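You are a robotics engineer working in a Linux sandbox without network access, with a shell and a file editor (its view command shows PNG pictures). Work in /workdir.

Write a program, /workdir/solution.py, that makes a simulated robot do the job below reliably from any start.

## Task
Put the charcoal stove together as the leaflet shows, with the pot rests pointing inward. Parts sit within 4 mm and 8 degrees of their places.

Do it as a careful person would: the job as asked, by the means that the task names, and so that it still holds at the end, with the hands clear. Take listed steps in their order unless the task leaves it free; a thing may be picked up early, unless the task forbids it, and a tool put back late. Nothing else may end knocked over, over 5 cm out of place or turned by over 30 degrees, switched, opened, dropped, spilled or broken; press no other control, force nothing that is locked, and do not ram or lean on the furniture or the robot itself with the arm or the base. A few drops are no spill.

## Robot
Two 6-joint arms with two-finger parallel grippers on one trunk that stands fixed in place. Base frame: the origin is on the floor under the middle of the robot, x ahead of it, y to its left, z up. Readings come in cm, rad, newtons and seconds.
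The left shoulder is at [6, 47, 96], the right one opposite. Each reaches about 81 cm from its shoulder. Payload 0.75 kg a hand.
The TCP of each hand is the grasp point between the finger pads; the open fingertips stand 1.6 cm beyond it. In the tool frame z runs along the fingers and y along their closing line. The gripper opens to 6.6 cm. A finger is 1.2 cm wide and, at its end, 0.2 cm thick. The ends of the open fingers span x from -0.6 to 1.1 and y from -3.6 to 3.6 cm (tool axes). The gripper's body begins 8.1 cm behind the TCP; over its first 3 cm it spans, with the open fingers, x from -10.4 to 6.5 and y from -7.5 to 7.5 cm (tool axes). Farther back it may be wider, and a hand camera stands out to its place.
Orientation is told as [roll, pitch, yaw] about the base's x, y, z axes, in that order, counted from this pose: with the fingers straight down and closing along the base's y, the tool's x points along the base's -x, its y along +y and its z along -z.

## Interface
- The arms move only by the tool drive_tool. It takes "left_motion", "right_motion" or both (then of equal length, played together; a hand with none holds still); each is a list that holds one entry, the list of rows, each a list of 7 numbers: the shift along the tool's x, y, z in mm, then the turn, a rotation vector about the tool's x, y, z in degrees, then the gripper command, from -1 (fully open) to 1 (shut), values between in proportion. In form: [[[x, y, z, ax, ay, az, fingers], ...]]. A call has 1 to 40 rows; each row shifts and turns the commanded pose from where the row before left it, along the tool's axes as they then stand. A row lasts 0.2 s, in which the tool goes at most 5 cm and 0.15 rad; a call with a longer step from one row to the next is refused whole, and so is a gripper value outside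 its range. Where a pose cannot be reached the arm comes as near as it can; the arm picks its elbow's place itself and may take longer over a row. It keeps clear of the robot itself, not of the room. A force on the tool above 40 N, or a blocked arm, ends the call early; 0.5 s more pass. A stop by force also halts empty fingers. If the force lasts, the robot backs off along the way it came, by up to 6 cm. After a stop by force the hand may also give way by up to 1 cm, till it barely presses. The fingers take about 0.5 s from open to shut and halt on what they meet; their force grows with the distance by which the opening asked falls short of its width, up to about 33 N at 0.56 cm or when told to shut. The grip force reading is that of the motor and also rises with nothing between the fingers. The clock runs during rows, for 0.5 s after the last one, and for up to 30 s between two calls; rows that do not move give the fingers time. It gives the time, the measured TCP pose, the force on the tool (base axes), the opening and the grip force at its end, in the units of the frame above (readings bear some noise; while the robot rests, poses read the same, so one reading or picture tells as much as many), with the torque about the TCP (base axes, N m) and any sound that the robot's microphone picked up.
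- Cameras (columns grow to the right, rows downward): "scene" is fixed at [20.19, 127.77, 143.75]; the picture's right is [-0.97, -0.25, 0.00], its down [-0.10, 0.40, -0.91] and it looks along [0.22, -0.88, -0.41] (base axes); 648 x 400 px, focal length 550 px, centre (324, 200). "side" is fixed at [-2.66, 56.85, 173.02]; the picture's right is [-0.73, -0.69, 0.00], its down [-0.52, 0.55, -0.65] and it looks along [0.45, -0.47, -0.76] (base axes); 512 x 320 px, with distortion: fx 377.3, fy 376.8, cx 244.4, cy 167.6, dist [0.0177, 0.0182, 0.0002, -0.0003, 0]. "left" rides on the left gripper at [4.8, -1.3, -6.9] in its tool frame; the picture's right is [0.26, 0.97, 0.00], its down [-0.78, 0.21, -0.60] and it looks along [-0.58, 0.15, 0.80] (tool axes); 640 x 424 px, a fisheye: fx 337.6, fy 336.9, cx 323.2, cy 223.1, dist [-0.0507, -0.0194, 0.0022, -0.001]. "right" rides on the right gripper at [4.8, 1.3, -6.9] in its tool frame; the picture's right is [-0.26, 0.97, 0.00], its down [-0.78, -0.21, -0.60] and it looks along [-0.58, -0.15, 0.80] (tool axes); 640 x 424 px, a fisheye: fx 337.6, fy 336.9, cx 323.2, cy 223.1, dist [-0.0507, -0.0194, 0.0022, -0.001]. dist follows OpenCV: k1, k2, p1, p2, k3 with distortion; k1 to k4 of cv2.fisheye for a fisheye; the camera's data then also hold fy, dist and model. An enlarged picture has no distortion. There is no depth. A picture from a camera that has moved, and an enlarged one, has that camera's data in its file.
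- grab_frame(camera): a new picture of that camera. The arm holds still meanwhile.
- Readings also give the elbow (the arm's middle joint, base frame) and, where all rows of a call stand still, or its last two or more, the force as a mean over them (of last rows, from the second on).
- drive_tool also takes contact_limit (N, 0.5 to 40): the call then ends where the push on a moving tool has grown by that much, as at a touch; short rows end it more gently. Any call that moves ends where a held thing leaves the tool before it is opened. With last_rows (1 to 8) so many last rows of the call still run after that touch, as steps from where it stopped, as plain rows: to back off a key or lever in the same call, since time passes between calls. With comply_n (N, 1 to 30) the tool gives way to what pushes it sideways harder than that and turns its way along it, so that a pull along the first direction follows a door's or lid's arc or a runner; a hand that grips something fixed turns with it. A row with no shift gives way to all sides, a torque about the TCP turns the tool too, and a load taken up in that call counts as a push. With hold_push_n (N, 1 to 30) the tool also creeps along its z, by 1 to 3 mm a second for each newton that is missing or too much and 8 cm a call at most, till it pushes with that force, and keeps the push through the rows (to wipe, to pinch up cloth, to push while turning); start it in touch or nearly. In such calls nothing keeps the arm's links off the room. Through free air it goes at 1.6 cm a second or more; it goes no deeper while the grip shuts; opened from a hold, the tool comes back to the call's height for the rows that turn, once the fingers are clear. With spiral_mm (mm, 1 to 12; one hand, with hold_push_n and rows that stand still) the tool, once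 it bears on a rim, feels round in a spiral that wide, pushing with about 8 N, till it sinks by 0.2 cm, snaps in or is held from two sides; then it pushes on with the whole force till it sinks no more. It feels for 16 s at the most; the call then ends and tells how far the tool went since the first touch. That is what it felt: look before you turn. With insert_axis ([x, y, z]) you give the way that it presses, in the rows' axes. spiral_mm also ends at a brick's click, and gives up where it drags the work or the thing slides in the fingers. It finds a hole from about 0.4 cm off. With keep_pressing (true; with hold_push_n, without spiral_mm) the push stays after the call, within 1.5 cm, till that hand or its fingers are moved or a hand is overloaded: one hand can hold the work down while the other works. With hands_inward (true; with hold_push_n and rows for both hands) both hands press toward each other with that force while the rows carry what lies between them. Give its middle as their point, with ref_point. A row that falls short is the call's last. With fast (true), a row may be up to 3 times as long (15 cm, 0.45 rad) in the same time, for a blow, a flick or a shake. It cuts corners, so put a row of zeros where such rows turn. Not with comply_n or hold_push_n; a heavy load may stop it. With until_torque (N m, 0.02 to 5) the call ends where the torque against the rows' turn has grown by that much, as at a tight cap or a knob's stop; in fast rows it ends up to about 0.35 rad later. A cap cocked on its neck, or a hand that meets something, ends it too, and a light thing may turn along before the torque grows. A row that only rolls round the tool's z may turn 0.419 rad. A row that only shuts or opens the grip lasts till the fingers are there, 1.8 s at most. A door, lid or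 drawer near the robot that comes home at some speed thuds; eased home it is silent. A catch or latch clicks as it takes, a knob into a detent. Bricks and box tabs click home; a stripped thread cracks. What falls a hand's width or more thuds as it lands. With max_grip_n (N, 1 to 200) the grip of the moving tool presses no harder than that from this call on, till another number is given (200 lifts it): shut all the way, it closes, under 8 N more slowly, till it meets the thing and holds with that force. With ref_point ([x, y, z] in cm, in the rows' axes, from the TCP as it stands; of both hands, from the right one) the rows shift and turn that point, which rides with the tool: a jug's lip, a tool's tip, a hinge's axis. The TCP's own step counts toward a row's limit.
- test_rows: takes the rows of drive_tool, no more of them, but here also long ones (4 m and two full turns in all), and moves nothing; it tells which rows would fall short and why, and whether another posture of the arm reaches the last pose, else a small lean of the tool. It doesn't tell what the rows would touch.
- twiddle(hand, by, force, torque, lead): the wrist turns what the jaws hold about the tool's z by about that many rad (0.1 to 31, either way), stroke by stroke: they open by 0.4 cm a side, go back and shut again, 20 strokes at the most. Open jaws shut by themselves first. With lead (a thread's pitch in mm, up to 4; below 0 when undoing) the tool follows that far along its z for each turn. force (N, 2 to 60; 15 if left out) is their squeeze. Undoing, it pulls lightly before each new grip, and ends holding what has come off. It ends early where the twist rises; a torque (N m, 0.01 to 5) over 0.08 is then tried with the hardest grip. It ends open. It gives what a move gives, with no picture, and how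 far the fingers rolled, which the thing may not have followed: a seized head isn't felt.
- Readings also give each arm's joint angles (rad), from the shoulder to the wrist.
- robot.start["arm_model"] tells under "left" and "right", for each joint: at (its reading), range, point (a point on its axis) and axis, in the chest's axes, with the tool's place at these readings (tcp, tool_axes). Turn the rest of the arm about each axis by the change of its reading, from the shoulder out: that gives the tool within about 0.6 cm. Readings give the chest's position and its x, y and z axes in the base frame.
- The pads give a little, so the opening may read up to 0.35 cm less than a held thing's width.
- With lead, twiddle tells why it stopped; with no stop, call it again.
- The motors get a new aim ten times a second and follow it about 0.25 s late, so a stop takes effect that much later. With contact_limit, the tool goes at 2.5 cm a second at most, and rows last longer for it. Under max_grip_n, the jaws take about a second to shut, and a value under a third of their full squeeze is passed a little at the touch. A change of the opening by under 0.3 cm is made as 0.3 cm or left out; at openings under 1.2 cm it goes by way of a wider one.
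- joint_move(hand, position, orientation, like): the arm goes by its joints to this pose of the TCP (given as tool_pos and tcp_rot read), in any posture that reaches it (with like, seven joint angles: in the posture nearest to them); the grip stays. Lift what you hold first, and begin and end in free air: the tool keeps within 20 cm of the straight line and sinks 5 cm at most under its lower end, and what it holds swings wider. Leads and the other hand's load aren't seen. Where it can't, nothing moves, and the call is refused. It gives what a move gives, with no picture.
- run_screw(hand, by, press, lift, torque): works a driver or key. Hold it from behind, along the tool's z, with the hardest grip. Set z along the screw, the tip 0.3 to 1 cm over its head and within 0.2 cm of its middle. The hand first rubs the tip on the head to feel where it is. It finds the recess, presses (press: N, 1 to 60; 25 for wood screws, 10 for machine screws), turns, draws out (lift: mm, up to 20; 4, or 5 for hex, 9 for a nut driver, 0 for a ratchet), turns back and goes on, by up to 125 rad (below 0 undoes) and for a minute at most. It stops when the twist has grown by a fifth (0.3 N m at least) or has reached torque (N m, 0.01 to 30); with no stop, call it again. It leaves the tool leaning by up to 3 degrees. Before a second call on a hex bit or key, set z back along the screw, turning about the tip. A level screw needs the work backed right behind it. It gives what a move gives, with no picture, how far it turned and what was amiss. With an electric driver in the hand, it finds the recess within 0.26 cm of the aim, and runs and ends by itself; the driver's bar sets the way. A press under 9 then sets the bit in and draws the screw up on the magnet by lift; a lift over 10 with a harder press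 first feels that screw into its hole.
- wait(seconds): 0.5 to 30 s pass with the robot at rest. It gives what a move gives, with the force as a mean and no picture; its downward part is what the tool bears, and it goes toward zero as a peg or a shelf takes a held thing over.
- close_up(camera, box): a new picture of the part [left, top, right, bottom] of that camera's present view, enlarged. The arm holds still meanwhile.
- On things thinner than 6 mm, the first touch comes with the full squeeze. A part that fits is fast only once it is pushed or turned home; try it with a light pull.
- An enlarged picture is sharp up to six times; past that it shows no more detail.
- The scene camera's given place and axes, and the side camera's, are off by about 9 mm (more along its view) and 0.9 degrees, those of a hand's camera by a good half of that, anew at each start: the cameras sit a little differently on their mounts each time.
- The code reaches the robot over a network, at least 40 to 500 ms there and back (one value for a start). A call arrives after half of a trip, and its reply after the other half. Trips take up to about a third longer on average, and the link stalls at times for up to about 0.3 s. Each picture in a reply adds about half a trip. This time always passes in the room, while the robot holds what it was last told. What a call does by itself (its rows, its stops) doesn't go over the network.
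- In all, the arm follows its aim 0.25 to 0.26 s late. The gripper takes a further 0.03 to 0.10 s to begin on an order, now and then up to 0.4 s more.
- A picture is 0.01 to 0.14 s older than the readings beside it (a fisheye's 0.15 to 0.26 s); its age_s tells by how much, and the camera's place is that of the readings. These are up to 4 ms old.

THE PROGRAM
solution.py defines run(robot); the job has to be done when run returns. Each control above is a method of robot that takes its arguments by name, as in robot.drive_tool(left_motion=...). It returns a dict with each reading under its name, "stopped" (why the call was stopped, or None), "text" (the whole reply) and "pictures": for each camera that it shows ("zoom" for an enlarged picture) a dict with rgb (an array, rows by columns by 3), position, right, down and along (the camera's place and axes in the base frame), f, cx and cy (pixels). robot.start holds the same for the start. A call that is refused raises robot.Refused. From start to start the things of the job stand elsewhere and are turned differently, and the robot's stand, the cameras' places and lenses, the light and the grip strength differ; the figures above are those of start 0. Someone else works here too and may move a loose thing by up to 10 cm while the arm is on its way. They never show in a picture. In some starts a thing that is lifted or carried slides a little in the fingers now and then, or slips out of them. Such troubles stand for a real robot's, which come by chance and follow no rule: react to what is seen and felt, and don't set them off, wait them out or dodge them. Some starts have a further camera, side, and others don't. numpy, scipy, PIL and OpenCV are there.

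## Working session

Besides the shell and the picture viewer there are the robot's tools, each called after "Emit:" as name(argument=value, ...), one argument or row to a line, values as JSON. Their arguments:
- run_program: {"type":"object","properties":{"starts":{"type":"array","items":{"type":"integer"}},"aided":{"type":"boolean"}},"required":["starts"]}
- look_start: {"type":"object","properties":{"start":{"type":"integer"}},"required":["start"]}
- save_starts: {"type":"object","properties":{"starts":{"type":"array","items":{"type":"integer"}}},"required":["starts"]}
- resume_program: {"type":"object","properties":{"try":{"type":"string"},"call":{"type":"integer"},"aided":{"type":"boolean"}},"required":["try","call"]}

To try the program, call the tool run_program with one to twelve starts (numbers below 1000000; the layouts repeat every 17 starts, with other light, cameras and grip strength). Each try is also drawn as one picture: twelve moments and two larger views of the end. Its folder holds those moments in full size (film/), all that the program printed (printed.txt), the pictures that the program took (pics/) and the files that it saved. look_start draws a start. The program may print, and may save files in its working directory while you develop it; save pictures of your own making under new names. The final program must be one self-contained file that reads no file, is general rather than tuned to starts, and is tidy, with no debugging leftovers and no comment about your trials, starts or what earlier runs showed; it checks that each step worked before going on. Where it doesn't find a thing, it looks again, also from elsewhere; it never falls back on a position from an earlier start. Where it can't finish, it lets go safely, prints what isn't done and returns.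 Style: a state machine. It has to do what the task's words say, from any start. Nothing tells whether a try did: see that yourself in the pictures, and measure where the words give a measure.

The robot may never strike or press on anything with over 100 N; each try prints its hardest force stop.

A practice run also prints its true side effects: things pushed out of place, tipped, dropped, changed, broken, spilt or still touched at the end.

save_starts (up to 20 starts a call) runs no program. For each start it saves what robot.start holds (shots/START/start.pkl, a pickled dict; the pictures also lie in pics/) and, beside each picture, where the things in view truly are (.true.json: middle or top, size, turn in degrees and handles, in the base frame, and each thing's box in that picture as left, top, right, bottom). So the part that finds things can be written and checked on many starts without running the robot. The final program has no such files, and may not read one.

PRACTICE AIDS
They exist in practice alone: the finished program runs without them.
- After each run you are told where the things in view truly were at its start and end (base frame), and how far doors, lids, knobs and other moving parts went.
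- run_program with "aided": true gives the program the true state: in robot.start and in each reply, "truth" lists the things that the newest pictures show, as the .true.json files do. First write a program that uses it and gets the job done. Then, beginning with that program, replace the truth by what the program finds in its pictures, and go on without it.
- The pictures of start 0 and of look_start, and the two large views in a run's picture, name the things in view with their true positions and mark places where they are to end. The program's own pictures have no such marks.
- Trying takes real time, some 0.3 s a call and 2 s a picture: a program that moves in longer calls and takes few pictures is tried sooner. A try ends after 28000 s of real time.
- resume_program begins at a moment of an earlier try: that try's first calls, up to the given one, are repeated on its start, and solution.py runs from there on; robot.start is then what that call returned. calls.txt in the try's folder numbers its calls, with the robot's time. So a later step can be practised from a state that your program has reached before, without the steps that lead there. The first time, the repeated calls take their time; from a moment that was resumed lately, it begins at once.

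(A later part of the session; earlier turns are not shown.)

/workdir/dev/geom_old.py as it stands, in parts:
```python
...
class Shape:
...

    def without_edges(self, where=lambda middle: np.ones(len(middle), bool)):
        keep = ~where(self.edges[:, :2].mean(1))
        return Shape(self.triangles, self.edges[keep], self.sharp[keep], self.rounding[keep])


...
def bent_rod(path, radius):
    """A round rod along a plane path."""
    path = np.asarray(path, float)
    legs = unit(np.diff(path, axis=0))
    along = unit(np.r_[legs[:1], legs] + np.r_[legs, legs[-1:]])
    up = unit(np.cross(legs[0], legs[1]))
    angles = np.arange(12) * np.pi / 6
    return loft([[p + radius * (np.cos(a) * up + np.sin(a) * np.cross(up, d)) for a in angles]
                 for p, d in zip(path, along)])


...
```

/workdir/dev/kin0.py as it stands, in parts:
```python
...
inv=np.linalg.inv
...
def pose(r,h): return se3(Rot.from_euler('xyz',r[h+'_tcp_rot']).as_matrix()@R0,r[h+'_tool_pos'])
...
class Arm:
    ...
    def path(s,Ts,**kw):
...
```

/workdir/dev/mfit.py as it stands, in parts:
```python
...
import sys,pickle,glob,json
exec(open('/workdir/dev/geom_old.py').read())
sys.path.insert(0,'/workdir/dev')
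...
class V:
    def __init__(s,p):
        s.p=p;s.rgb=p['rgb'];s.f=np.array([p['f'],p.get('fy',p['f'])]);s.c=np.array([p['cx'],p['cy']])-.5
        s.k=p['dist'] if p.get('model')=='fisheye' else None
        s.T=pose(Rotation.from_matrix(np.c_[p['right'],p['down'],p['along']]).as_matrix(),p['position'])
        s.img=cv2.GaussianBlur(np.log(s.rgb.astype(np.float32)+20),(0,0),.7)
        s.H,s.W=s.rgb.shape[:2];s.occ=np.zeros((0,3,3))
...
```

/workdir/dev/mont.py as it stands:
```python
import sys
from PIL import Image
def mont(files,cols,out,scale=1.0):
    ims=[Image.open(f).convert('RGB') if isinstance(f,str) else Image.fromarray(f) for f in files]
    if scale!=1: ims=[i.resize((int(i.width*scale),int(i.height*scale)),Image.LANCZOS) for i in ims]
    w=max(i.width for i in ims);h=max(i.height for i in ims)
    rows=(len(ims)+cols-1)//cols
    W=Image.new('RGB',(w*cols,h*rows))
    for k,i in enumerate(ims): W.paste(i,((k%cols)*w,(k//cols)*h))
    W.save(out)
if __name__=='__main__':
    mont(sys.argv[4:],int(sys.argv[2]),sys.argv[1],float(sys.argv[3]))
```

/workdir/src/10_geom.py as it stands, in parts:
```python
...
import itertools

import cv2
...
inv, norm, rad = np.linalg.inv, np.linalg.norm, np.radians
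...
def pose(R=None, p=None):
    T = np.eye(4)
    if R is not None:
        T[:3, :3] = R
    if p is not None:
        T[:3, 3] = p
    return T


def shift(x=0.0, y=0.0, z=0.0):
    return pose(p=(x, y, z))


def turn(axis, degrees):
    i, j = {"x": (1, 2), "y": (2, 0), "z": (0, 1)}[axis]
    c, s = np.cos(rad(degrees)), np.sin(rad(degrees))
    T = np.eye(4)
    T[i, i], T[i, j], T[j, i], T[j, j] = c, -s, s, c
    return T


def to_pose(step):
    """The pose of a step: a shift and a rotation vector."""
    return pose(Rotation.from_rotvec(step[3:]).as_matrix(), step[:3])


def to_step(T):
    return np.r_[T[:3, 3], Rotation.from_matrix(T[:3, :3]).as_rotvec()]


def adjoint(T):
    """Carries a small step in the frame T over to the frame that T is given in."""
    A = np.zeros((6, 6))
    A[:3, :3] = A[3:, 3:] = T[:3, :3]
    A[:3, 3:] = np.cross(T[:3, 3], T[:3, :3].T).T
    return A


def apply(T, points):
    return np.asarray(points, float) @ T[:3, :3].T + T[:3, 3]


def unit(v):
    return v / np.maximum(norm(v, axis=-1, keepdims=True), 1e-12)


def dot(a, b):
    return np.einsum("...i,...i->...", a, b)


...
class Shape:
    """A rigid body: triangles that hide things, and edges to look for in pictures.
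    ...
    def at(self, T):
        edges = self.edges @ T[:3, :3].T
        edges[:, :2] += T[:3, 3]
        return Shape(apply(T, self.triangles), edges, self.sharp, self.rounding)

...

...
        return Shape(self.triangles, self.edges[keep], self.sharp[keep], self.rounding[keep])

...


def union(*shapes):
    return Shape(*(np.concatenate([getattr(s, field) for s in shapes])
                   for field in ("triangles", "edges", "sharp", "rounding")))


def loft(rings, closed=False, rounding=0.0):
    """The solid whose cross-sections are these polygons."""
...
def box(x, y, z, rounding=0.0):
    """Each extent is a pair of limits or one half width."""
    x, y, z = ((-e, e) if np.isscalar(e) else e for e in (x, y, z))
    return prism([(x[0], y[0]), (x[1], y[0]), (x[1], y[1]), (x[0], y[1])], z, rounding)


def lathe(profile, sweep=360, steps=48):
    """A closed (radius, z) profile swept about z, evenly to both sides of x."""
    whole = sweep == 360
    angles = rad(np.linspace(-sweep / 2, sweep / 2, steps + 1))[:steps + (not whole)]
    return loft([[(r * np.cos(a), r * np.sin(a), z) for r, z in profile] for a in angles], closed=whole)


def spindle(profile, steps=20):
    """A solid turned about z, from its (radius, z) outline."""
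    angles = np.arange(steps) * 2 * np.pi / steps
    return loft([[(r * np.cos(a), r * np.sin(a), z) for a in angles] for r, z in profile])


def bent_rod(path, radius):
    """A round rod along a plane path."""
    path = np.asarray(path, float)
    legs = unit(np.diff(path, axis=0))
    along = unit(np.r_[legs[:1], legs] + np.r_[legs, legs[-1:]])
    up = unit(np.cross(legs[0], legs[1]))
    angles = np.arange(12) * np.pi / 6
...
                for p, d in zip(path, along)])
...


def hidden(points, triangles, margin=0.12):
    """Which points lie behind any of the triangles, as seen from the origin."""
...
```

View /workdir/pics/a.png

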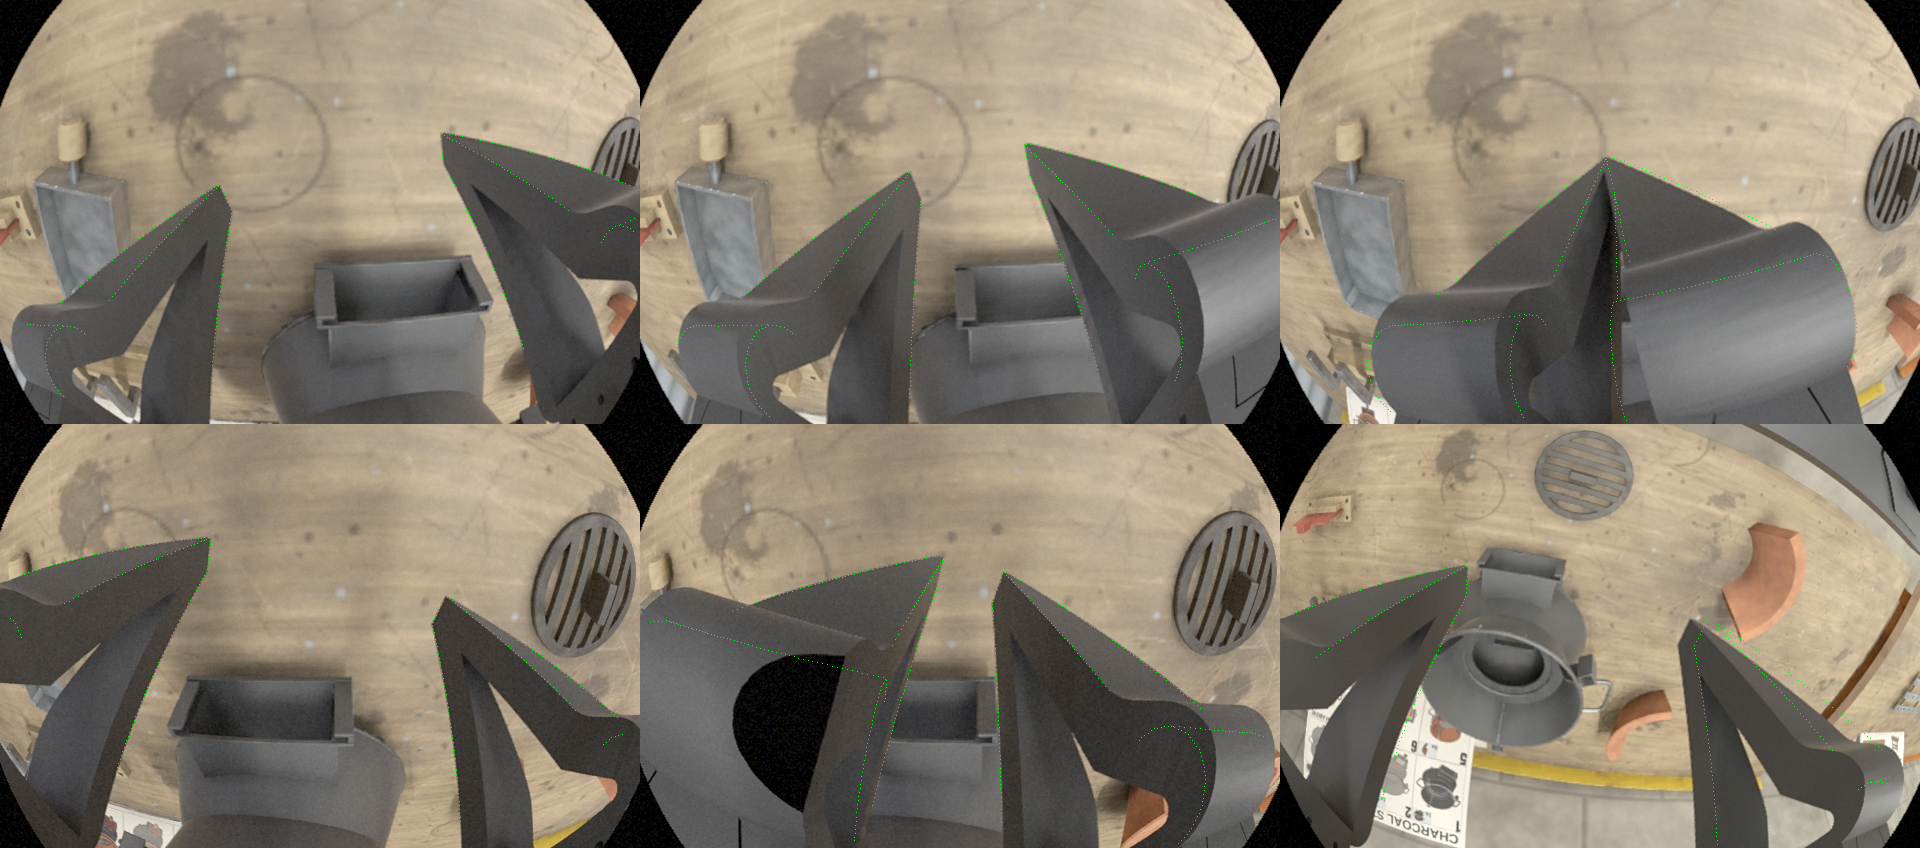

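```bash
cd /workdir; cat > src/20_shapes.py <<'E'


# ---------------------------------------------------------------- the stove's parts (cm)

def body_shape():
    """The origin is on the bench under the axis; the mouth faces -x."""
    shell = lathe([(10.38, 1.8), (10.38, 2.04), (10.26, 2.04), (8.05, 8.58), (10.38, 14.48), (10.12, 14.6),
                   (7.76, 8.57), (6.02, 8.57), (5.98, 7.97), (5.03, 7.97), (5.03, 1.8)])
    pieces = [shell.without_edges(lambda x, y, z: (z < 7) & ((np.hypot(x, y) < 5.5) | (x < 0) & (abs(y) < 5))),
              box((-12.29, -8), 4.43, (5.77, 6.05), 0.04), box((-13.1, -8), 5.2, (1.8, 2.04), 0.04)]
    cheek = [box((-12.29, -8), (4.15, 4.43), (2.04, 5.77)).without_edges(),
             box((-13.1, -12.79), (4.2, 5.2), (2.04, 6.05), 0.06),
             box((-12.79, -12.29), (4.91, 5.2), (2.04, 6.05), 0.06),
             box((-12.29, -12.04), (4.2, 5.2), (2.04, 6.05), 0.06)]
    leg = np.array([(3, 9.3, 12.45), (3, 12.65, 11.56), (2.71, 13.33, 11.38), (2.03, 13.62, 11.3)])
    side = union(*cheek, bent_rod(np.r_[leg, leg[::-1] * (-1, 1, 1)], 0.34))
    socket = loft([[(11.26 + x * half, y * half, z) for x, y in ((-1, -1), (1, -1), (1, 1), (-1, 1))]
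                   for half, z in ((0.83, 11.22), (0.83, 14.6), (0.747, 14.6), (0.583, 14.285))])
    rib = loft([[(6.89, y, 8.57), (8.71, y, 13.69), (9.93, y, 14.6), (7.81, y, 8.57)] for y in (-0.196, 0.196)])
    third = union(socket, rib, spindle([(0.7, 0), (0.7, 1.8)], 12).at(shift(8.1)))
    return union(*pieces, side, side.mirrored(), *(third.at(turn("z", a)) for a in (0, 120, 240)))


def pan_shapes():
    """The tray and its knob, which faces -x."""
    def outline(inset, z):
        half = [(-6.39 + inset, 3.84 - inset), (5.96 - 0.4 * inset, 3.84 - inset), (6.8 - inset, 3.26 - 0.4 * inset)]
        return [(x, -y, z) for x, y in half] + [(x, y, z) for x, y in half[::-1]]
    knob = spindle([(0.9, -10.4), (1.1, -10.2), (1.1, -8.66), (0.9, -8.46), (0.4, -8.46), (0.4, -6.39)])
    return (loft([outline(0, 0), outline(0, 2.4), outline(0.2, 2.4), outline(0.2, 0.3)]),
            knob.at(shift(z=1.3) @ turn("y", 90)))


def shutter_shapes():
    """The plate, across x, and its knob."""
    leg = box(0.13, (0.6, 4.7), (0, 2.2), 0.03).without_edges(lambda x, y, z: z > 1.6)
    plate = box(0.13, 4.7, (2.2, 5.6), 0.03).without_edges(lambda x, y, z: z < 3)
    return union(plate, leg, leg.mirrored()), box(0.7, 1.1, (5.63, 7.4), 0.2)


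def grate_shape():
    """The bars and the lug run along y."""
    bars = [box((x - 0.39, x + 0.39), np.sqrt(5.3 ** 2 - x * x), (0, 0.57), 0.04)
            .without_edges(lambda x, y, z: abs(y) > 1) for x in 1.72 * np.arange(-2, 3)]
    ring = lathe([(4.98, 0), (5.8, 0), (5.8, 0.57), (4.98, 0.57)], steps=32)
    return union(ring, box(0.5, 1.57, (0.57, 2.4), 0.1), *bars)


def lining_shape():
    """The origin is on the cone's axis; the lining lies about +x."""
    return lathe([(5.68, 0), (7.565, 0), (10.24, 7.31), (10.03, 7.62), (8.61, 7.55)], 113.4, 16)


def rest_shape():
    """The origin is the peg's tip; the arm points along -x."""
    return union(box(0.49, 0.49, (0, 5.15), 0.08), box((-5.52, 0.53), 0.6, (5.15, 6.4), 0.1))


def shutter_stand_shape():
    return union(box(2.2, 6, (0, 1.15), 0.05), box((0.22, 1.19), 4, (1.15, 2.95), 0.05),
                 box((-1.19, -0.22), 4, (1.15, 2.95), 0.05))


def rest_stand_shape():
    return union(box(2.4, 10, (0, 1.15), 0.05), box(1.4, 8, (1.15, 4.05), 0.05))


@functools.cache
def fingers_shape(opening):
    """Both fingers in the tool's frame."""
    blade = loft([[(x0, y0, z), (x1, y0, z), (x1, y1, z), (x0, y1, z)] for x0, x1, y0, y1, z in FINGER_SECTIONS])
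    finger = blade.without_edges(lambda x, y, z: z < -3.5).at(shift(y=opening / 2))
    return union(finger, finger.mirrored())


FINGER_SECTIONS = [(-0.14, 0.85, 0, 0.13, 1.6), (-1.09, 1.38, 0.26, 1.35, -1.1), (-2.04, 1.91, 0.51, 2.52, -3.8),
                   (-2.4, 2.75, 0.5, 2.52, -4.8), (-2.5, 2.88, 0.5, 2.52, -5.3), (-2.5, 2.7, 0.5, 2.52, -5.9),
                   (-2.5, 2.0, 0.5, 2.52, -8.1)]
E
python3 - <<'E'
import re
p='/workdir/src/10_geom.py';s=open(p).read()
s=s.replace("import itertools\n","import functools\nimport itertools\n")
s=s.replace('''    def without_edges(self, where=lambda middle: np.ones(len(middle), bool)):
        keep = ~where(self.edges[:, :2].mean(1))
        return Shape(self.triangles, self.edges[keep], self.sharp[keep], self.rounding[keep])
''','''    def mirrored(self):
        image = self.at(np.diag([1.0, -1, 1, 1]))
        return Shape(image.triangles[:, ::-1], image.edges, self.sharp, self.rounding)

    def without_edges(self, where=lambda x, y, z: np.ones(len(x), bool)):
        keep = ~where(*self.edges[:, :2].mean(1).T)
        return Shape(self.triangles, self.edges[keep], self.sharp[keep], self.rounding[keep])

    def surface(self, count):
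        """Points spread over the surface, and the normals there."""
        a, b, c = self.triangles.transpose(1, 0, 2)
        normals = np.cross(b - a, c - a)
        area = np.cumsum(norm(normals, axis=1))
        i = np.searchsorted(area, (np.arange(count) + 0.5) * area[-1] / count)
        u, v = (np.arange(count)[:, None] * step % 1 for step in (0.754878, 0.569840))
        u, v = np.where(u + v > 1, (1 - u, 1 - v), (u, v))
        return a[i] + u * (b - a)[i] + v * (c - a)[i], unit(normals[i])
''')
s=s.replace('''    return loft([[p + radius * (np.cos(a) * up + np.sin(a) * np.cross(up, d)) for a in angles]
                 for p, d in zip(path, along)])
''','''    rod = loft([[p + radius * (np.cos(a) * up + np.sin(a) * np.cross(up, d)) for a in angles]
                for p, d in zip(path, along)])
    return Shape(rod.triangles, rod.edges, np.zeros_like(rod.sharp), rod.rounding)
''')
open('/workdir/dev/geom_old.py','w').write(open(p).read())
open(p,'w').write(s)
E
sed -i 's#src/10_geom.py#dev/geom_old.py#' dev/mfit.py
cat > /tmp/k.py <<'E'
import sys;sys.path.insert(0,'dev')
from mfit import *
mont([pickle.load(open(f'shots/{s}/start.pkl','rb'))['pictures']['left']['rgb'] for s in range(16)],4,'pics/a.png',.7)
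E
python3 /tmp/k.py
```

```text
(no output)
```

View /workdir/pics/a.png

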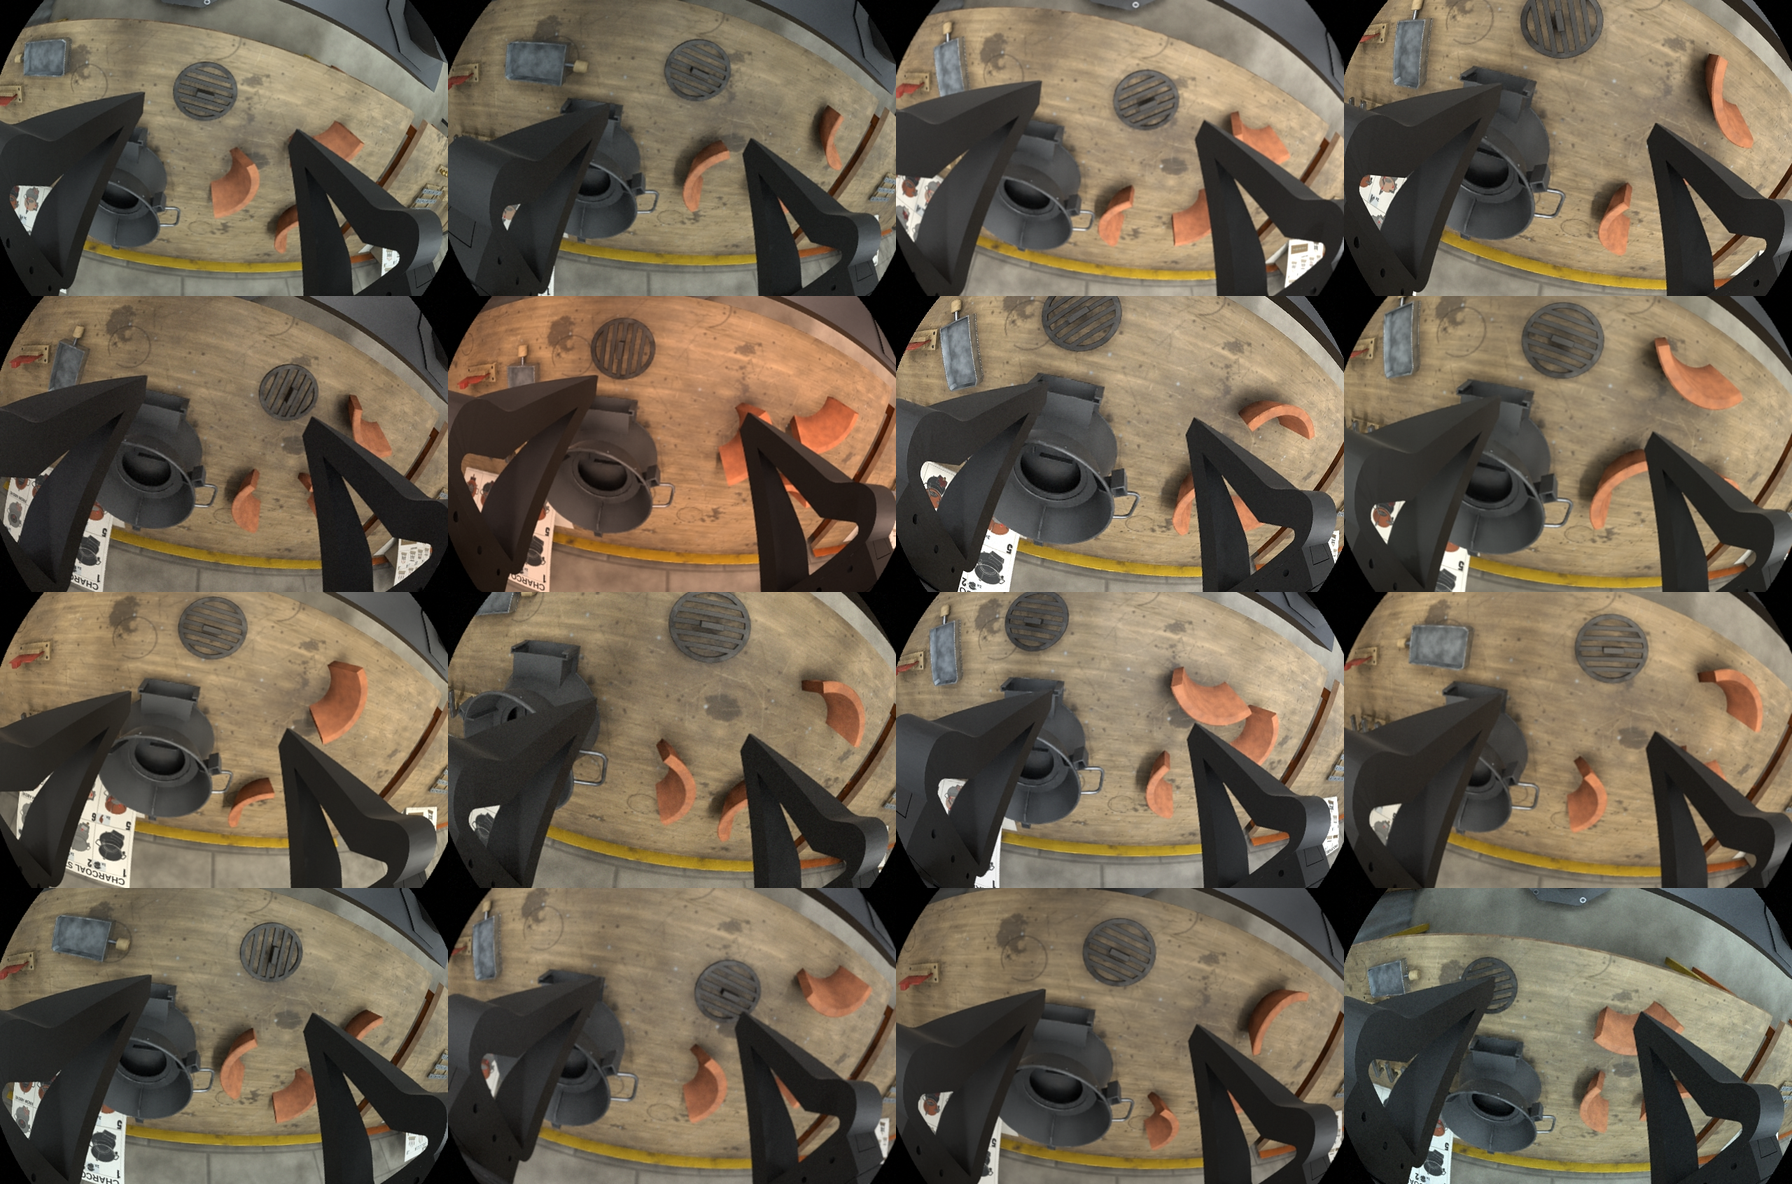

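```bash
cd /workdir; cat > src/30_vision.py <<'E'


# ---------------------------------------------------------------- pictures

WOOD, GREY, RED, UNSEEN = range(4)
DIRECTIONS = 8


class View:
    """A fisheye picture of a hand's camera."""

    def __init__(self, picture, wood=None):
        self.rgb = picture["rgb"]
        self.size = np.array(self.rgb.shape[1::-1])
        self.focal = np.array([picture["f"], picture["fy"]])
        self.centre = np.array([picture["cx"], picture["cy"]]) - 0.5
        self.lens = np.r_[picture["dist"][::-1], 1]
        axes = np.c_[picture["right"], picture["down"], picture["along"]]
        self.pose = pose(Rotation.from_matrix(axes).as_matrix(), picture["position"])
        self.tone = cv2.GaussianBlur(np.log(self.rgb.astype(np.float32) + 20), (0, 0), 0.7)
        rows, columns = np.indices(self.rgb.shape[:2])
        self.covered = np.hypot(columns - self.centre[0], rows - self.centre[1]) > 0.94 * self.focal[0]
        self.covered[:3] = self.covered[-3:] = self.covered[:, :3] = self.covered[:, -3:] = True
        smooth = np.log(cv2.GaussianBlur(self.rgb.astype(np.float32), (0, 0), 1.2) + 6)
        self.chroma = smooth[..., ::2] - smooth[..., 1:2]
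        self.wood = self.commonest_chroma(smooth[..., 1]) if wood is None else wood

    def commonest_chroma(self, brightness):
        sample = self.chroma[~self.covered & (brightness > np.median(brightness[~self.covered]))][::20]
        middle = np.median(sample, axis=0)
        return np.median(sample[np.argsort(norm(sample - middle, axis=1))[:len(sample) // 2]], axis=0)

    @functools.cached_property
    def colours(self):
        red, blue = (self.chroma - self.wood).transpose(2, 0, 1)
        return np.select([red > 0.19, blue - red > 0.24], [RED, GREY], WOOD)

    @functools.cached_property
    def edge_maps(self):
        """How near an edge of each direction is, at half size: a coarse map and a fine one."""
        tone = cv2.GaussianBlur(self.tone, (0, 0), 0.9)
        gx, gy = cv2.Sobel(tone, -1, 1, 0) / 8, cv2.Sobel(tone, -1, 0, 1) / 8
        power, angle = cv2.cartToPolar(dot(gx, gx) - dot(gy, gy), 2 * dot(gx, gy))
        strength = power / (power + 0.05 ** 2)
        layers = []
        for k in range(DIRECTIONS):
            off = abs((angle * (DIRECTIONS / 2 / np.pi) - k + DIRECTIONS / 2) % DIRECTIONS - DIRECTIONS / 2)
            layers.append(cv2.resize(strength * np.clip(1.5 - off, 0, 1), None, fx=0.5, fy=0.5,
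                                     interpolation=cv2.INTER_AREA))
        coarse = np.array([cv2.GaussianBlur(cv2.dilate(a, np.ones((5, 5))), (0, 0), 2) for a in layers])
        fine = np.array([cv2.GaussianBlur(a, (0, 0), 1) for a in layers])
        return coarse - coarse.mean(0) / 2, fine - fine.mean(0) / 2

    def project(self, points):
        radius = np.maximum(np.hypot(points[..., :1], points[..., 1:2]), 1e-9)
        angle = np.minimum(np.arctan2(radius, points[..., 2:]), 1.4)
        return points[..., :2] * (angle * np.polyval(self.lens, angle ** 2) / radius) * self.focal + self.centre

    def rays(self, pixels):
        flat = (pixels - self.centre) / self.focal
        angles = np.linspace(0, 1.4, 200)
        angle = np.interp(norm(flat, axis=-1, keepdims=True), angles * np.polyval(self.lens, angles ** 2), angles)
        return np.concatenate([unit(flat) * np.sin(angle), np.cos(angle)], axis=-1)

    def read(self, image, pixels):
        spot = np.clip(np.rint(pixels).astype(int), 0, self.size - 1)
        return image[spot[..., 1], spot[..., 0]]

    def cover(self, triangles, margin):
        """Leaves out of all searches what lies behind these triangles."""
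        steps = np.linspace(0, 1, 8, endpoint=False)[:, None]
        loops = triangles[:, :, None] * (1 - steps) + np.roll(triangles, -1, 1)[:, :, None] * steps
        mask = np.zeros(self.covered.shape, np.uint8)
        for loop in loops.reshape(len(triangles), -1, 3):
            if unit(loop)[:, 2].max() > 0.4:
                cv2.fillPoly(mask, [np.rint(self.project(loop)).astype(np.int32)], 1)
        self.covered |= cv2.dilate(mask, np.ones((2 * margin + 1,) * 2, np.uint8)) > 0

    def shows(self, points, screens):
        seen = ~self.read(self.covered, self.project(points))
        seen[seen] = ~hidden(points[seen], screens)
        return seen

    def flow(self, T, points):
        """The pixels of a thing's points, and how they move with a small step of the thing."""
        seen = apply(T, points)
        pixels = self.project(seen)
        slope = np.stack([(self.project(seen + 1e-4 * T[:3, i]) - pixels) / 1e-4 for i in range(3)], axis=-1)
        return pixels, np.concatenate([slope, np.cross(points[:, None], slope)], axis=-1)


class Trace:
    """The points on a shape's edges that a view shows when the shape has the pose T before the camera."""

    def __init__(self, view, shape, T, screens, count):
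        eye = inv(T)[:3, 3]
        a, b, n1, n2 = shape.edges.transpose(1, 0, 2)
        first, second = dot(n1, eye - a) > 0, dot(n2, eye - a) > 0
        outline = first != second
        length = norm(view.project(apply(T, a)) - view.project(apply(T, b)), axis=1)
        ends = np.cumsum(length * (outline | shape.sharp & first))
        self.spacing = max(3.0, ends[-1] / count)
        marks = np.arange(self.spacing / 2, ends[-1], self.spacing)
        i = np.searchsorted(ends, marks)
        points = b[i] + (a - b)[i] * ((ends[i] - marks) / length[i])[:, None]
        seen = view.shows(apply(T, points), np.r_[apply(T, shape.triangles), screens])
        i, points = i[seen], points[seen]
        along, out = unit(b[i] - a[i]), n1[i] + n2[i]
        grazing = unit(np.cross(along, eye - points))
        grazing *= np.sign(dot(grazing, out))[:, None]
        points += shape.rounding[i, None] * (np.where(outline[i, None], grazing, unit(out))
                                             - out / np.maximum(1 + dot(n1[i], n2[i]), 0.3)[:, None])
        self.view, self.points = view, points
        self.pixels, self.flow = view.flow(T, points)
        self.normals = unit(dot(self.flow[..., :3], along[:, None]))[:, ::-1] * (1, -1)
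        self.across = dot(self.flow.transpose(0, 2, 1), self.normals[:, None])
        self.weights = np.where(outline[i], 1.0, 0.5)

    def support(self, steps, edge_map):
        """How well the points lie on edges after each of these steps."""
        moved = (steps.astype(np.float32) @ self.flow.reshape(-1, 6).T.astype(np.float32)).reshape(len(steps), -1, 2)
        spot = ((moved + self.pixels.astype(np.float32) + 0.5) / 2).astype(np.int32)
        layer = np.rint(np.arctan2(self.normals[:, 1], self.normals[:, 0]) * DIRECTIONS / np.pi).astype(int)
        found = edge_map[layer % DIRECTIONS, spot[..., 1].clip(0, edge_map.shape[1] - 1),
                         spot[..., 0].clip(0, edge_map.shape[2] - 1)]
        return found @ self.weights / self.weights.sum()

    def crossings(self, reach):
        """The offsets and strengths of the picture's edges across each point."""
        offsets = np.arange(-reach - 1, reach + 1.01, 0.5)
        lines = self.pixels[:, None] + self.normals[:, None] * offsets[:, None]
        tangents = self.normals[:, None, ::-1] * (-1, 1)
        profile = np.mean([cv2.remap(self.view.tone, (lines + k * tangents).astype(np.float32), None,
                                     cv2.INTER_CUBIC, borderMode=cv2.BORDER_REPLICATE) for k in range(-2, 3)], 0)
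        slope = norm(profile[:, 2:] - profile[:, :-2], axis=2)
        before, here, after = slope[:, :-2], slope[:, 1:-1], slope[:, 2:]
        exact = offsets[2:-2] + np.clip((before - after) / np.minimum(before - 2 * here + after, -1e-9), -1, 1) / 4
        strength = np.where((here > before) & (here >= after) & (here > 0.02), here ** 2 / (here ** 2 + 0.045 ** 2), 0)
        best = np.argsort(-strength, axis=1)[:, :5]
        return np.take_along_axis(exact, best, 1), np.take_along_axis(strength, best, 1)


class Match:
    """A shape's pose before the camera, drawn onto the picture's edges from a pose near it."""

    def __init__(self, view, shape, start, guess, spread, screens, reaches=(7, 4, 3)):
        self.pose, self.score, self.length, self.surprise = start, 0.0, 0.0, 0.0
        belief = inv(spread)
        for reach in reaches:
            trace = Trace(view, shape, self.pose, screens, 900 if reach == reaches[-1] else 400)
            if len(trace.points) < 8:
                return
            offsets, strengths = trace.crossings(reach)
            J, step, back = trace.across, np.zeros(6), to_step(inv(self.pose) @ guess)
            for width in np.geomspace(reach / 2, max(reach / 5, 0.8), 6):
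                pull = strengths * np.exp(-0.5 * ((offsets - (J @ step)[:, None]) / width) ** 2)
                total = pull.sum(1)
                weight = min(1.0, trace.spacing / 20) / (total + 0.25) / width ** 2
                information = J.T @ (J * (weight * total)[:, None])
                gradient = J.T @ (weight * (pull * offsets).sum(1))
                step = np.linalg.solve(information + belief, gradient + belief @ back)
            self.pose = self.pose @ to_pose(step)
        agreement = (strengths * np.exp(-0.5 * ((offsets - (J @ step)[:, None]) / 1.3) ** 2)).max(1)
        self.score = agreement @ trace.weights / trace.weights.sum()
        self.length = len(agreement) * trace.spacing
        self.information, self.gradient = information, gradient - information @ step
        self.surprise = (step - back) @ belief @ (step - back)


def likely_poses(view, shape, guess, spread, screens, count):
    """Scatters poses about a guess, breeds those that lie best on edges, and gives the best distinct ones."""
    trace = Trace(view, shape, guess, screens, 300)
    if len(trace.points) < 8:
        return []
    random = np.random.default_rng(0)
    metric = trace.across.T @ trace.across / len(trace.points)
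    doubt = np.sqrt(np.trace(metric @ spread))
    if doubt < 1.5:
        return []
    belief = inv(2 * spread)
    coarse, fine = view.edge_maps
    steps = random.normal(size=(int(np.clip(15 * doubt ** 2, 300, 5000)), 6)) @ np.linalg.cholesky(2 * spread).T
    for edge_map, scatter in ((coarse, 3.0), (coarse, 1.5), (fine, 0.7), (fine, None)):
        merit = trace.support(steps, edge_map) - 0.004 * dot(steps @ belief, steps)
        ranked, parents = steps[np.argsort(-merit)[:400]], []
        while len(ranked) and len(parents) < (16 if scatter else count):
            parents.append(ranked[0])
            apart = ranked - ranked[0]
            ranked = ranked[dot(apart @ metric, apart) > 9]
        steps = np.array(parents)
        if scatter:
            noise = random.normal(size=(len(steps), 40, 6)) @ np.linalg.cholesky(inv(belief + metric / scatter ** 2)).T
            steps = np.r_[steps, (steps[:, None] + noise).reshape(-1, 6)]
    return [guess @ to_pose(step) for step in steps]


def best_match(view, shape, guess, spread, screens, count=3):
    matches = [Match(view, shape, start, guess, spread, screens)
               for start in [guess] + likely_poses(view, shape, guess, spread, screens, count)]
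    return max(matches, key=lambda match: match.score - 0.003 * match.surprise)
E
cat > dev/lib.py <<'E'
"""loads src/*.py for offline use"""
import sys,pickle,glob,json,time,os
for _f in sorted(glob.glob('/workdir/src/*.py')): exec(compile(open(_f).read(),_f,'exec'))
sys.path.insert(0,'/workdir/dev')
from mont import mont
np.set_printoptions(precision=2,suppress=True,linewidth=200)
NONE=np.zeros((0,3,3))
def bright(v,sc=1): return cv2.resize((255*(v.rgb/255)**.65).astype(np.uint8),None,fx=sc,fy=sc,interpolation=cv2.INTER_CUBIC)
def draw(im,v,sh,T,screens=NONE,col=(0,255,0)):
    sc=im.shape[0]/v.rgb.shape[0]
    for u,w in np.rint((Trace(v,sh,T,screens,3000).pixels+.5)*sc-.5).astype(int):
        if 0<=w<im.shape[0] and 0<=u<im.shape[1]: im[w,u]=col
    return im
def truth(s):
    out={}
    for f in glob.glob(f'/workdir/shots/{s}/pics/*.true.json'):
        for t in json.load(open(f))['things']: out[tuple(t['centre'])]=t
    return list(out.values())
E
cat > /tmp/k.py <<'E'
import sys;sys.path.insert(0,'dev')
from lib import *
import kin0
E=[];ims=[]
for s in range(17):
    st=pickle.load(open(f'shots/{s}/start.pkl','rb'))
    for h in('right','left'):
        t=time.time();v=View(st['pictures'][h]);T=inv(v.pose)@kin0.pose(st,h);A=adjoint(inv(T));C=A@np.diag([.4]*3+[.008]*3)**2@A.T
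        m=best_match(v,fingers_shape(6.6),T,C,NONE,5);e=to_step(inv(m.pose)@T);E.append(np.r_[e[:3],np.degrees(e[3:]),m.score,m.surprise,v.wood,time.time()-t]);ims.append(draw(bright(v),v,fingers_shape(6.6),m.pose))
E=np.array(E);print(E[np.argsort(E[:,6])][:8],E.mean(0),E.std(0),sep='\n')
mont([ims[i] for i in np.argsort(E[:,6])[:3]],3,'pics/a.png',.9)
E
python3 /tmp/k.py
```

```text
[[-0.02 -0.45  0.14 -0.06  0.36  0.01  0.81  2.    0.15 -0.25  0.18]
 [ 0.89  0.56 -0.46  0.16  0.19 -0.2   0.83  8.52  0.12 -0.2   0.19]
 [ 0.16  0.18 -0.89  0.38  0.31 -0.05  0.86  6.91  0.12 -0.21  0.19]
 [ 0.02 -0.6   0.65  0.08  0.07 -0.12  0.86  4.93  0.13 -0.24  0.16]
 [ 0.04 -0.19 -0.46 -0.    0.37  0.31  0.86  2.77  0.15 -0.25  0.19]
 [-0.11  0.36 -0.14 -0.07  0.07  0.61  0.86  3.07  0.09 -0.25  0.16]
 [-0.41  0.23 -0.18 -0.33  0.23  0.29  0.86  2.95  0.13 -0.24  0.21]
 [-0.38 -0.43 -0.01  0.2   0.04 -0.18  0.86  2.4   0.11 -0.24  0.19]]
[-0.09 -0.   -0.08  0.06  0.04  0.05  0.89  4.89  0.12 -0.22  0.18]
[0.44 0.32 0.53 0.3  0.23 0.3  0.03 3.6  0.05 0.05 0.02]
```

View /workdir/pics/a.png

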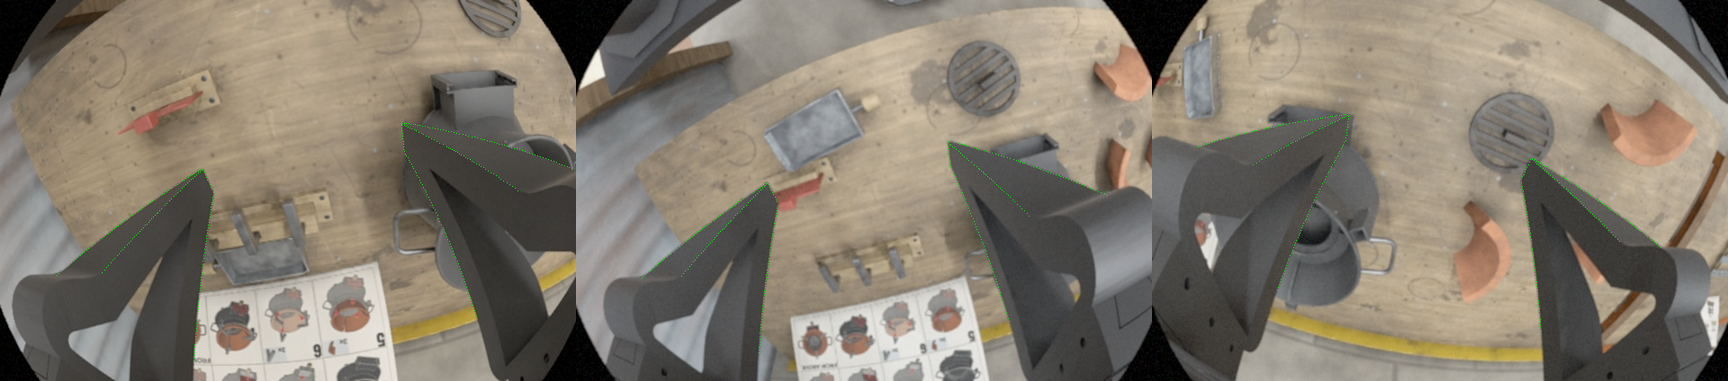

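```bash
cd /workdir; cat > src/40_arm.py <<'E'


# ---------------------------------------------------------------- arms

UPPER_ARM, FOREARM, HAND, ELBOW_OFFSET = 30.594, 30.0, 19.98, 0.1974
JOINT_RANGE = np.array([[-3.054, -1.815, 0.035, -3.054, -1.833, -3.054], [3.054, 1.222, 3.107, 3.054, 2.199, 3.054]])
JOINT_STIFFNESS = np.array([8000.0, 8000, 8000, 4000, 4000, 1000])  # N cm a radian
JOINT_PLAY = np.array([0.006, 0.011, 0.008, 0.003, 0.003, 0.006])
FULLY_OPEN = 6.6


class Trouble(Exception):
    """A step didn't go as planned."""


class Arm:
    """One arm's kinematics, and how far its joints trail their command."""

    def __init__(self, name, reply):
        self.name, self.sign = name, 1 if name == "right" else -1
        self.shoulder = np.array([6.0, -47 * self.sign, 96])
        self.read(reply)
        self.command, self.asked_opening = self.read_pose, FULLY_OPEN
        self.lag = np.c_[np.zeros(6), JOINT_PLAY]
        self.lag_doubt = np.tile(np.diag([0.02, 0.003]) ** 2, (6, 1, 1))
        self.heading, self.load, self.travel = np.zeros(6), 0.0, 0.0

    def read(self, reply):
        R = Rotation.from_euler("xyz", reply[self.name + "_tcp_rot"]).as_matrix()
        self.read_pose = pose(R * (-1, 1, -1), reply[self.name + "_tool_pos"])
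        self.q = np.delete(reply[self.name + "_joint angles"], 2)
        miss = self.read_pose - self.tool(self.q)
        J = self.jacobian(self.q)[:3]
        self.q += np.linalg.solve(J.T @ J + 10 * np.eye(6), J.T @ miss[:3, 3])
        self.opening = reply[self.name + "_grip_width"]

    def frames(self, q):
        """The frames after each joint, and last the tool's."""
        q = np.asarray(q) * (self.sign, 1, 1, self.sign, 1, self.sign) + (0, ELBOW_OFFSET, -ELBOW_OFFSET, 0, 0, 0)
        T, frames = shift(*self.shoulder), []
        for k, (axis, length) in enumerate(zip("zyyzyz", (0, 0, UPPER_ARM, FOREARM, 0, 0))):
            T = T @ shift(z=length) @ turn(axis, np.degrees(q[..., k]))
            frames.append(T)
        return frames + [T @ shift(z=HAND)]

    def tool(self, q):
        return self.frames(q)[-1]

    def jacobian(self, q):
        """The shift and turn of the TCP, in base axes, for a turn of each joint."""
        frames = np.array(self.frames(q))
        axes = frames[range(6), :3, [2, 1, 1, 2, 1, 2]] * np.array([self.sign, 1, 1, self.sign, 1, self.sign])[:, None]
        return np.c_[np.cross(axes, frames[6, :3, 3] - frames[:6, :3, 3]), axes].T

    def weight_torque(self, q):
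        """The joints' torque under a newton's weight at the TCP."""
        frames = self.frames(q)
        levers = [np.cross(frames[6][..., :3, 3] - frames[k][..., :3, 3], frames[k][..., :3, axis])[..., 2]
                  for k, axis in enumerate((2, 1, 1, 2, 1, 2))]
        return np.stack(levers, axis=-1) * (self.sign, 1, 1, self.sign, 1, self.sign)

    def joints(self, T, bend):
        """The joint angles for tool poses, with the wrist bent to the side of bend's sign."""
        wrist = T[..., :3, 3] - HAND * T[..., :3, 2] - self.shoulder
        swing = np.arctan2(wrist[..., 1], wrist[..., 0])
        elbow = np.arccos(np.clip((dot(wrist, wrist) - UPPER_ARM ** 2 - FOREARM ** 2) / (2 * UPPER_ARM * FOREARM), -1, 1))
        lift = (np.arctan2(norm(wrist[..., :2], axis=-1), wrist[..., 2])
                - np.arctan2(FOREARM * np.sin(elbow), UPPER_ARM + FOREARM * np.cos(elbow)))
        W = turn("y", -np.degrees(lift + elbow)) @ turn("z", -np.degrees(swing)) @ T
        side = np.where(np.asarray(bend) < 0, -1, 1)
        return np.stack([self.sign * swing, lift - ELBOW_OFFSET, elbow + ELBOW_OFFSET,
                         self.sign * np.arctan2(side * W[..., 1, 2], side * W[..., 0, 2]),
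                         side * np.arccos(np.clip(W[..., 2, 2], -1, 1)),
                         self.sign * np.arctan2(side * W[..., 2, 1], -side * W[..., 2, 0])], axis=-1)

    def rows(self, path):
        """Rows that lead each joint along a path, ahead of it by as much as it trails."""
        rows, last, self.heading = [], self.q, np.zeros(6)
        sags = self.lag[:, 0] - self.load * self.weight_torque(path) / JOINT_STIFFNESS
        for q, sag in zip(path, sags):
            self.heading = np.clip(self.heading + (q - last) / 0.0015, -1, 1)
            target = self.tool(q + sag + self.heading * self.lag[:, 1])
            step = to_step(inv(self.command) @ target)
            rows.append([*(10 * step[:3]).tolist(), *np.degrees(step[3:]).tolist(), self.finger_command()])
            self.command, last = target, q
        return rows

    def finger_command(self):
        return float(1 - 2 * self.asked_opening / FULLY_OPEN)

    def learn(self, target):
        """Corrects each joint's sag and play by how far it has come to rest off its target."""
        h = np.c_[np.ones(6), self.heading]
        spread = dot(self.lag_doubt, h[:, None])
        gain = spread / (dot(spread, h) + 0.0015 ** 2 / (0.02 + self.heading ** 2))[:, None]
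        self.lag += gain * np.clip(target - self.q, -0.03, 0.03)[:, None]
        self.lag = np.clip(self.lag, (-0.05, 0), (0.05, 0.025))
        self.lag_doubt -= gain[:, :, None] * spread[:, None]


def strain(q):
    """How awkward postures are; infinite where they are out of reach or too near a limit."""
    room = np.minimum(q - JOINT_RANGE[0], JOINT_RANGE[1] - q).min(-1)
    elbow, wrist = q[..., 2] - ELBOW_OFFSET, abs(q[..., 4])
    cost = (8 * np.maximum(0.7 - elbow, 0) + 8 * np.maximum(0.45 - wrist, 0) + 4 * np.maximum(0.25 - room, 0)
            + 0.7 * (q[..., 4] < 0) + 0.15 * q[..., 3] ** 2)
    return np.where((room > 0.04) & (elbow > 0.3) & (abs(q[..., 3]) < 2.2), cost, np.inf)


class Rig:
    """Drives both arms."""

    def __init__(self, robot):
        self.robot = robot
        self.arms = [Arm(name, robot.start) for name in ("right", "left")]

    def other(self, arm):
        return self.arms[arm is self.arms[0]]

    def send(self, rows):
        reply = self.robot.drive_tool(**{arm.name + "_motion": [some] for arm, some in rows.items()})
        for arm in self.arms:
            arm.read(reply)
        fault = reply["stopped"] or next((key for key in reply if "as far as" in key), None)
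        if fault:
            for arm in rows:
                self.rebase(arm)
            raise Trouble(fault)

    def rebase(self, arm):
        """Makes the command known again after a call that was cut short."""
        arm.command = arm.read_pose
        target = arm.tool(arm.q + arm.lag[:, 0] - arm.load * arm.weight_torque(arm.q) / JOINT_STIFFNESS)
        orientation = Rotation.from_matrix(target[:3, :3] * (-1, 1, -1)).as_euler("xyz")
        try:
            reply = self.robot.joint_move(hand=arm.name, position=target[:3, 3].tolist(),
                                          orientation=orientation.tolist(), like=np.insert(arm.q, 2, 0).tolist())
        except self.robot.Refused:
            return
        arm.read(reply)
        arm.command = arm.read_pose if reply["stopped"] else target

    def move(self, routes, speed=20.0, free=True):
        """Takes each arm through its postures, at some cm a second; free says that it ends in free air."""
        corners = {arm: np.vstack([arm.q, route]) for arm, route in routes.items()}
        count = max(map(len, corners.values()))
        fine = np.linspace(0, count - 1, 20 * (count - 1) + 1)
        paths = {arm: resample(q, np.linspace(0, count - 1, len(q)), fine) for arm, q in corners.items()}
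        times = np.r_[0, np.cumsum(np.max([row_times(arm.tool(q), speed) for arm, q in paths.items()], axis=0))]
        beats = np.convolve(np.ones(int(times[-1]) + 1), np.ones(3 if times[-1] > 2 and speed > 8 else 1))
        moments = np.r_[np.cumsum(beats) / beats.sum(), 1, 1] * times[-1]
        rows = {arm: arm.rows(resample(q, times, moments)) for arm, q in paths.items()}
        for arm, q in paths.items():
            way = norm(np.diff(q, axis=0), axis=1).sum()
            arm.travel += way
            arm.lag_doubt += np.diag([0.001 ** 2 + (0.015 * way) ** 2, 0.0005 ** 2 + (0.001 * way) ** 2])
        for first in range(0, len(moments), 40):
            self.send({arm: some[first:first + 40] for arm, some in rows.items()})
        if free:
            for arm, q in paths.items():
                arm.learn(q[-1])

    def set_fingers(self, openings):
        for arm, opening in openings.items():
            arm.asked_opening = min(opening, FULLY_OPEN)
        self.send({arm: [[0.0] * 6 + [arm.finger_command()]] * 2 for arm in openings})


def resample(path, times, moments):
    return np.stack([np.interp(moments, times, column) for column in path.T], axis=1)


def row_times(poses, speed):
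    """How many rows each step between these poses takes."""
    steps = np.diff(poses, axis=0)
    turns = norm(steps[:, :3, :3], axis=(1, 2)) / np.sqrt(2)
    return np.maximum(norm(steps[:, :3, 3], axis=1) / min(0.2 * speed, 3.0), turns / 0.105) + 1e-9
E
python3 - <<'E'
p='/workdir/src/10_geom.py';s=open(p).read()
s=s.replace('''    T = np.eye(4)
    T[i, i], T[i, j], T[j, i], T[j, j] = c, -s, s, c
''','''    T = np.zeros(np.shape(c) + (4, 4)) + np.eye(4)
    T[..., i, i], T[..., i, j], T[..., j, i], T[..., j, j] = c, -s, s, c
''')
open(p,'w').write(s)
E
cat > dev/x_collect.py <<'E'

import pickle,time
def run(robot):
    rig=Rig(robot);log=[];rng=np.random.default_rng(int(robot.start['right_tool_pos'][0]*100))
    TR={tuple(t['centre']):t for t in robot.start['truth']}
    c=np.array([t for t in TR.values() if t['name']=='stove body'][0]['centre'])
    tool=lambda p,az,tilt,roll=0: shift(*p)@turn('z',az)@turn('y',180-tilt)@turn('z',roll)
    def snap(a,tag,q):
        r=robot.grab_frame(camera=a.name);p=r['pictures'][a.name];TR.update({tuple(t['centre']):t for t in r['truth']})
        p['rgb']=cv2.imencode('.png',p['rgb'])[1]
        log.append((tag,a.name,q,a.q.copy(),a.read_pose,a.heading.copy(),a.lag.copy(),p))
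    for x,y,t in((24,35,12),(32,35,28),(32,13,28),(24,13,12),(20,35,0)):
        Q={a:a.joints(tool((x,-a.sign*y,110),0,t),1) for a in rig.arms};rig.move(Q)
        for a in rig.arms: snap(a,'survey',Q[a])
    home=Q
    box_=np.array(list(itertools.product((-10.4,6.5),(-7.5,7.5),(-8,-20)))+[(0,3.6,1.6),(0,-3.6,1.6)])
    def safe(a,q0,q1):
        T=a.tool(np.linspace(q0,q1,20));P=np.array([apply(t,box_) for t in T])
        return (P[...,2]>np.where(norm(P[...,:2]-c[:2],axis=-1)<24,93,86)).all() and P[...,0].max()<68 and P[...,0].min()>12
    if N:
      for a in rig.arms:
        M=inv(a.read_pose)@View(robot.grab_frame(camera=a.name)['pictures'][a.name]).pose
        n=0
        while n<N:
            T=tool(c,rng.uniform(-180,180),rng.uniform(0,65),rng.uniform(-180,180))@shift(z=-rng.uniform(22,35))@turn('y',20)@shift(*-M[:3,3])
            q=a.joints(T,1)
            if strain(q)<3 and q[4]>.25 and abs(q-a.q).max()<2.2 and safe(a,a.q,q) and (n<N-1 or safe(a,q,home[a])):
                n+=1;rig.move({a:q});snap(a,'rand',q)
                if n%4==0:
                    for k in range(4):
                        if k%2==0: q=a.joints(shift(*rng.normal(size=3)*.3)@T,1)
                        rig.move({a:q},5);snap(a,'fine%d'%k,q)
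        rig.move({a:home[a]})
    pickle.dump((log,list(TR.values())),open('data.pkl','wb'))
E
(cat src/*.py dev/x_collect.py; echo "N=14") > solution.py
```

```text
(no output)
```

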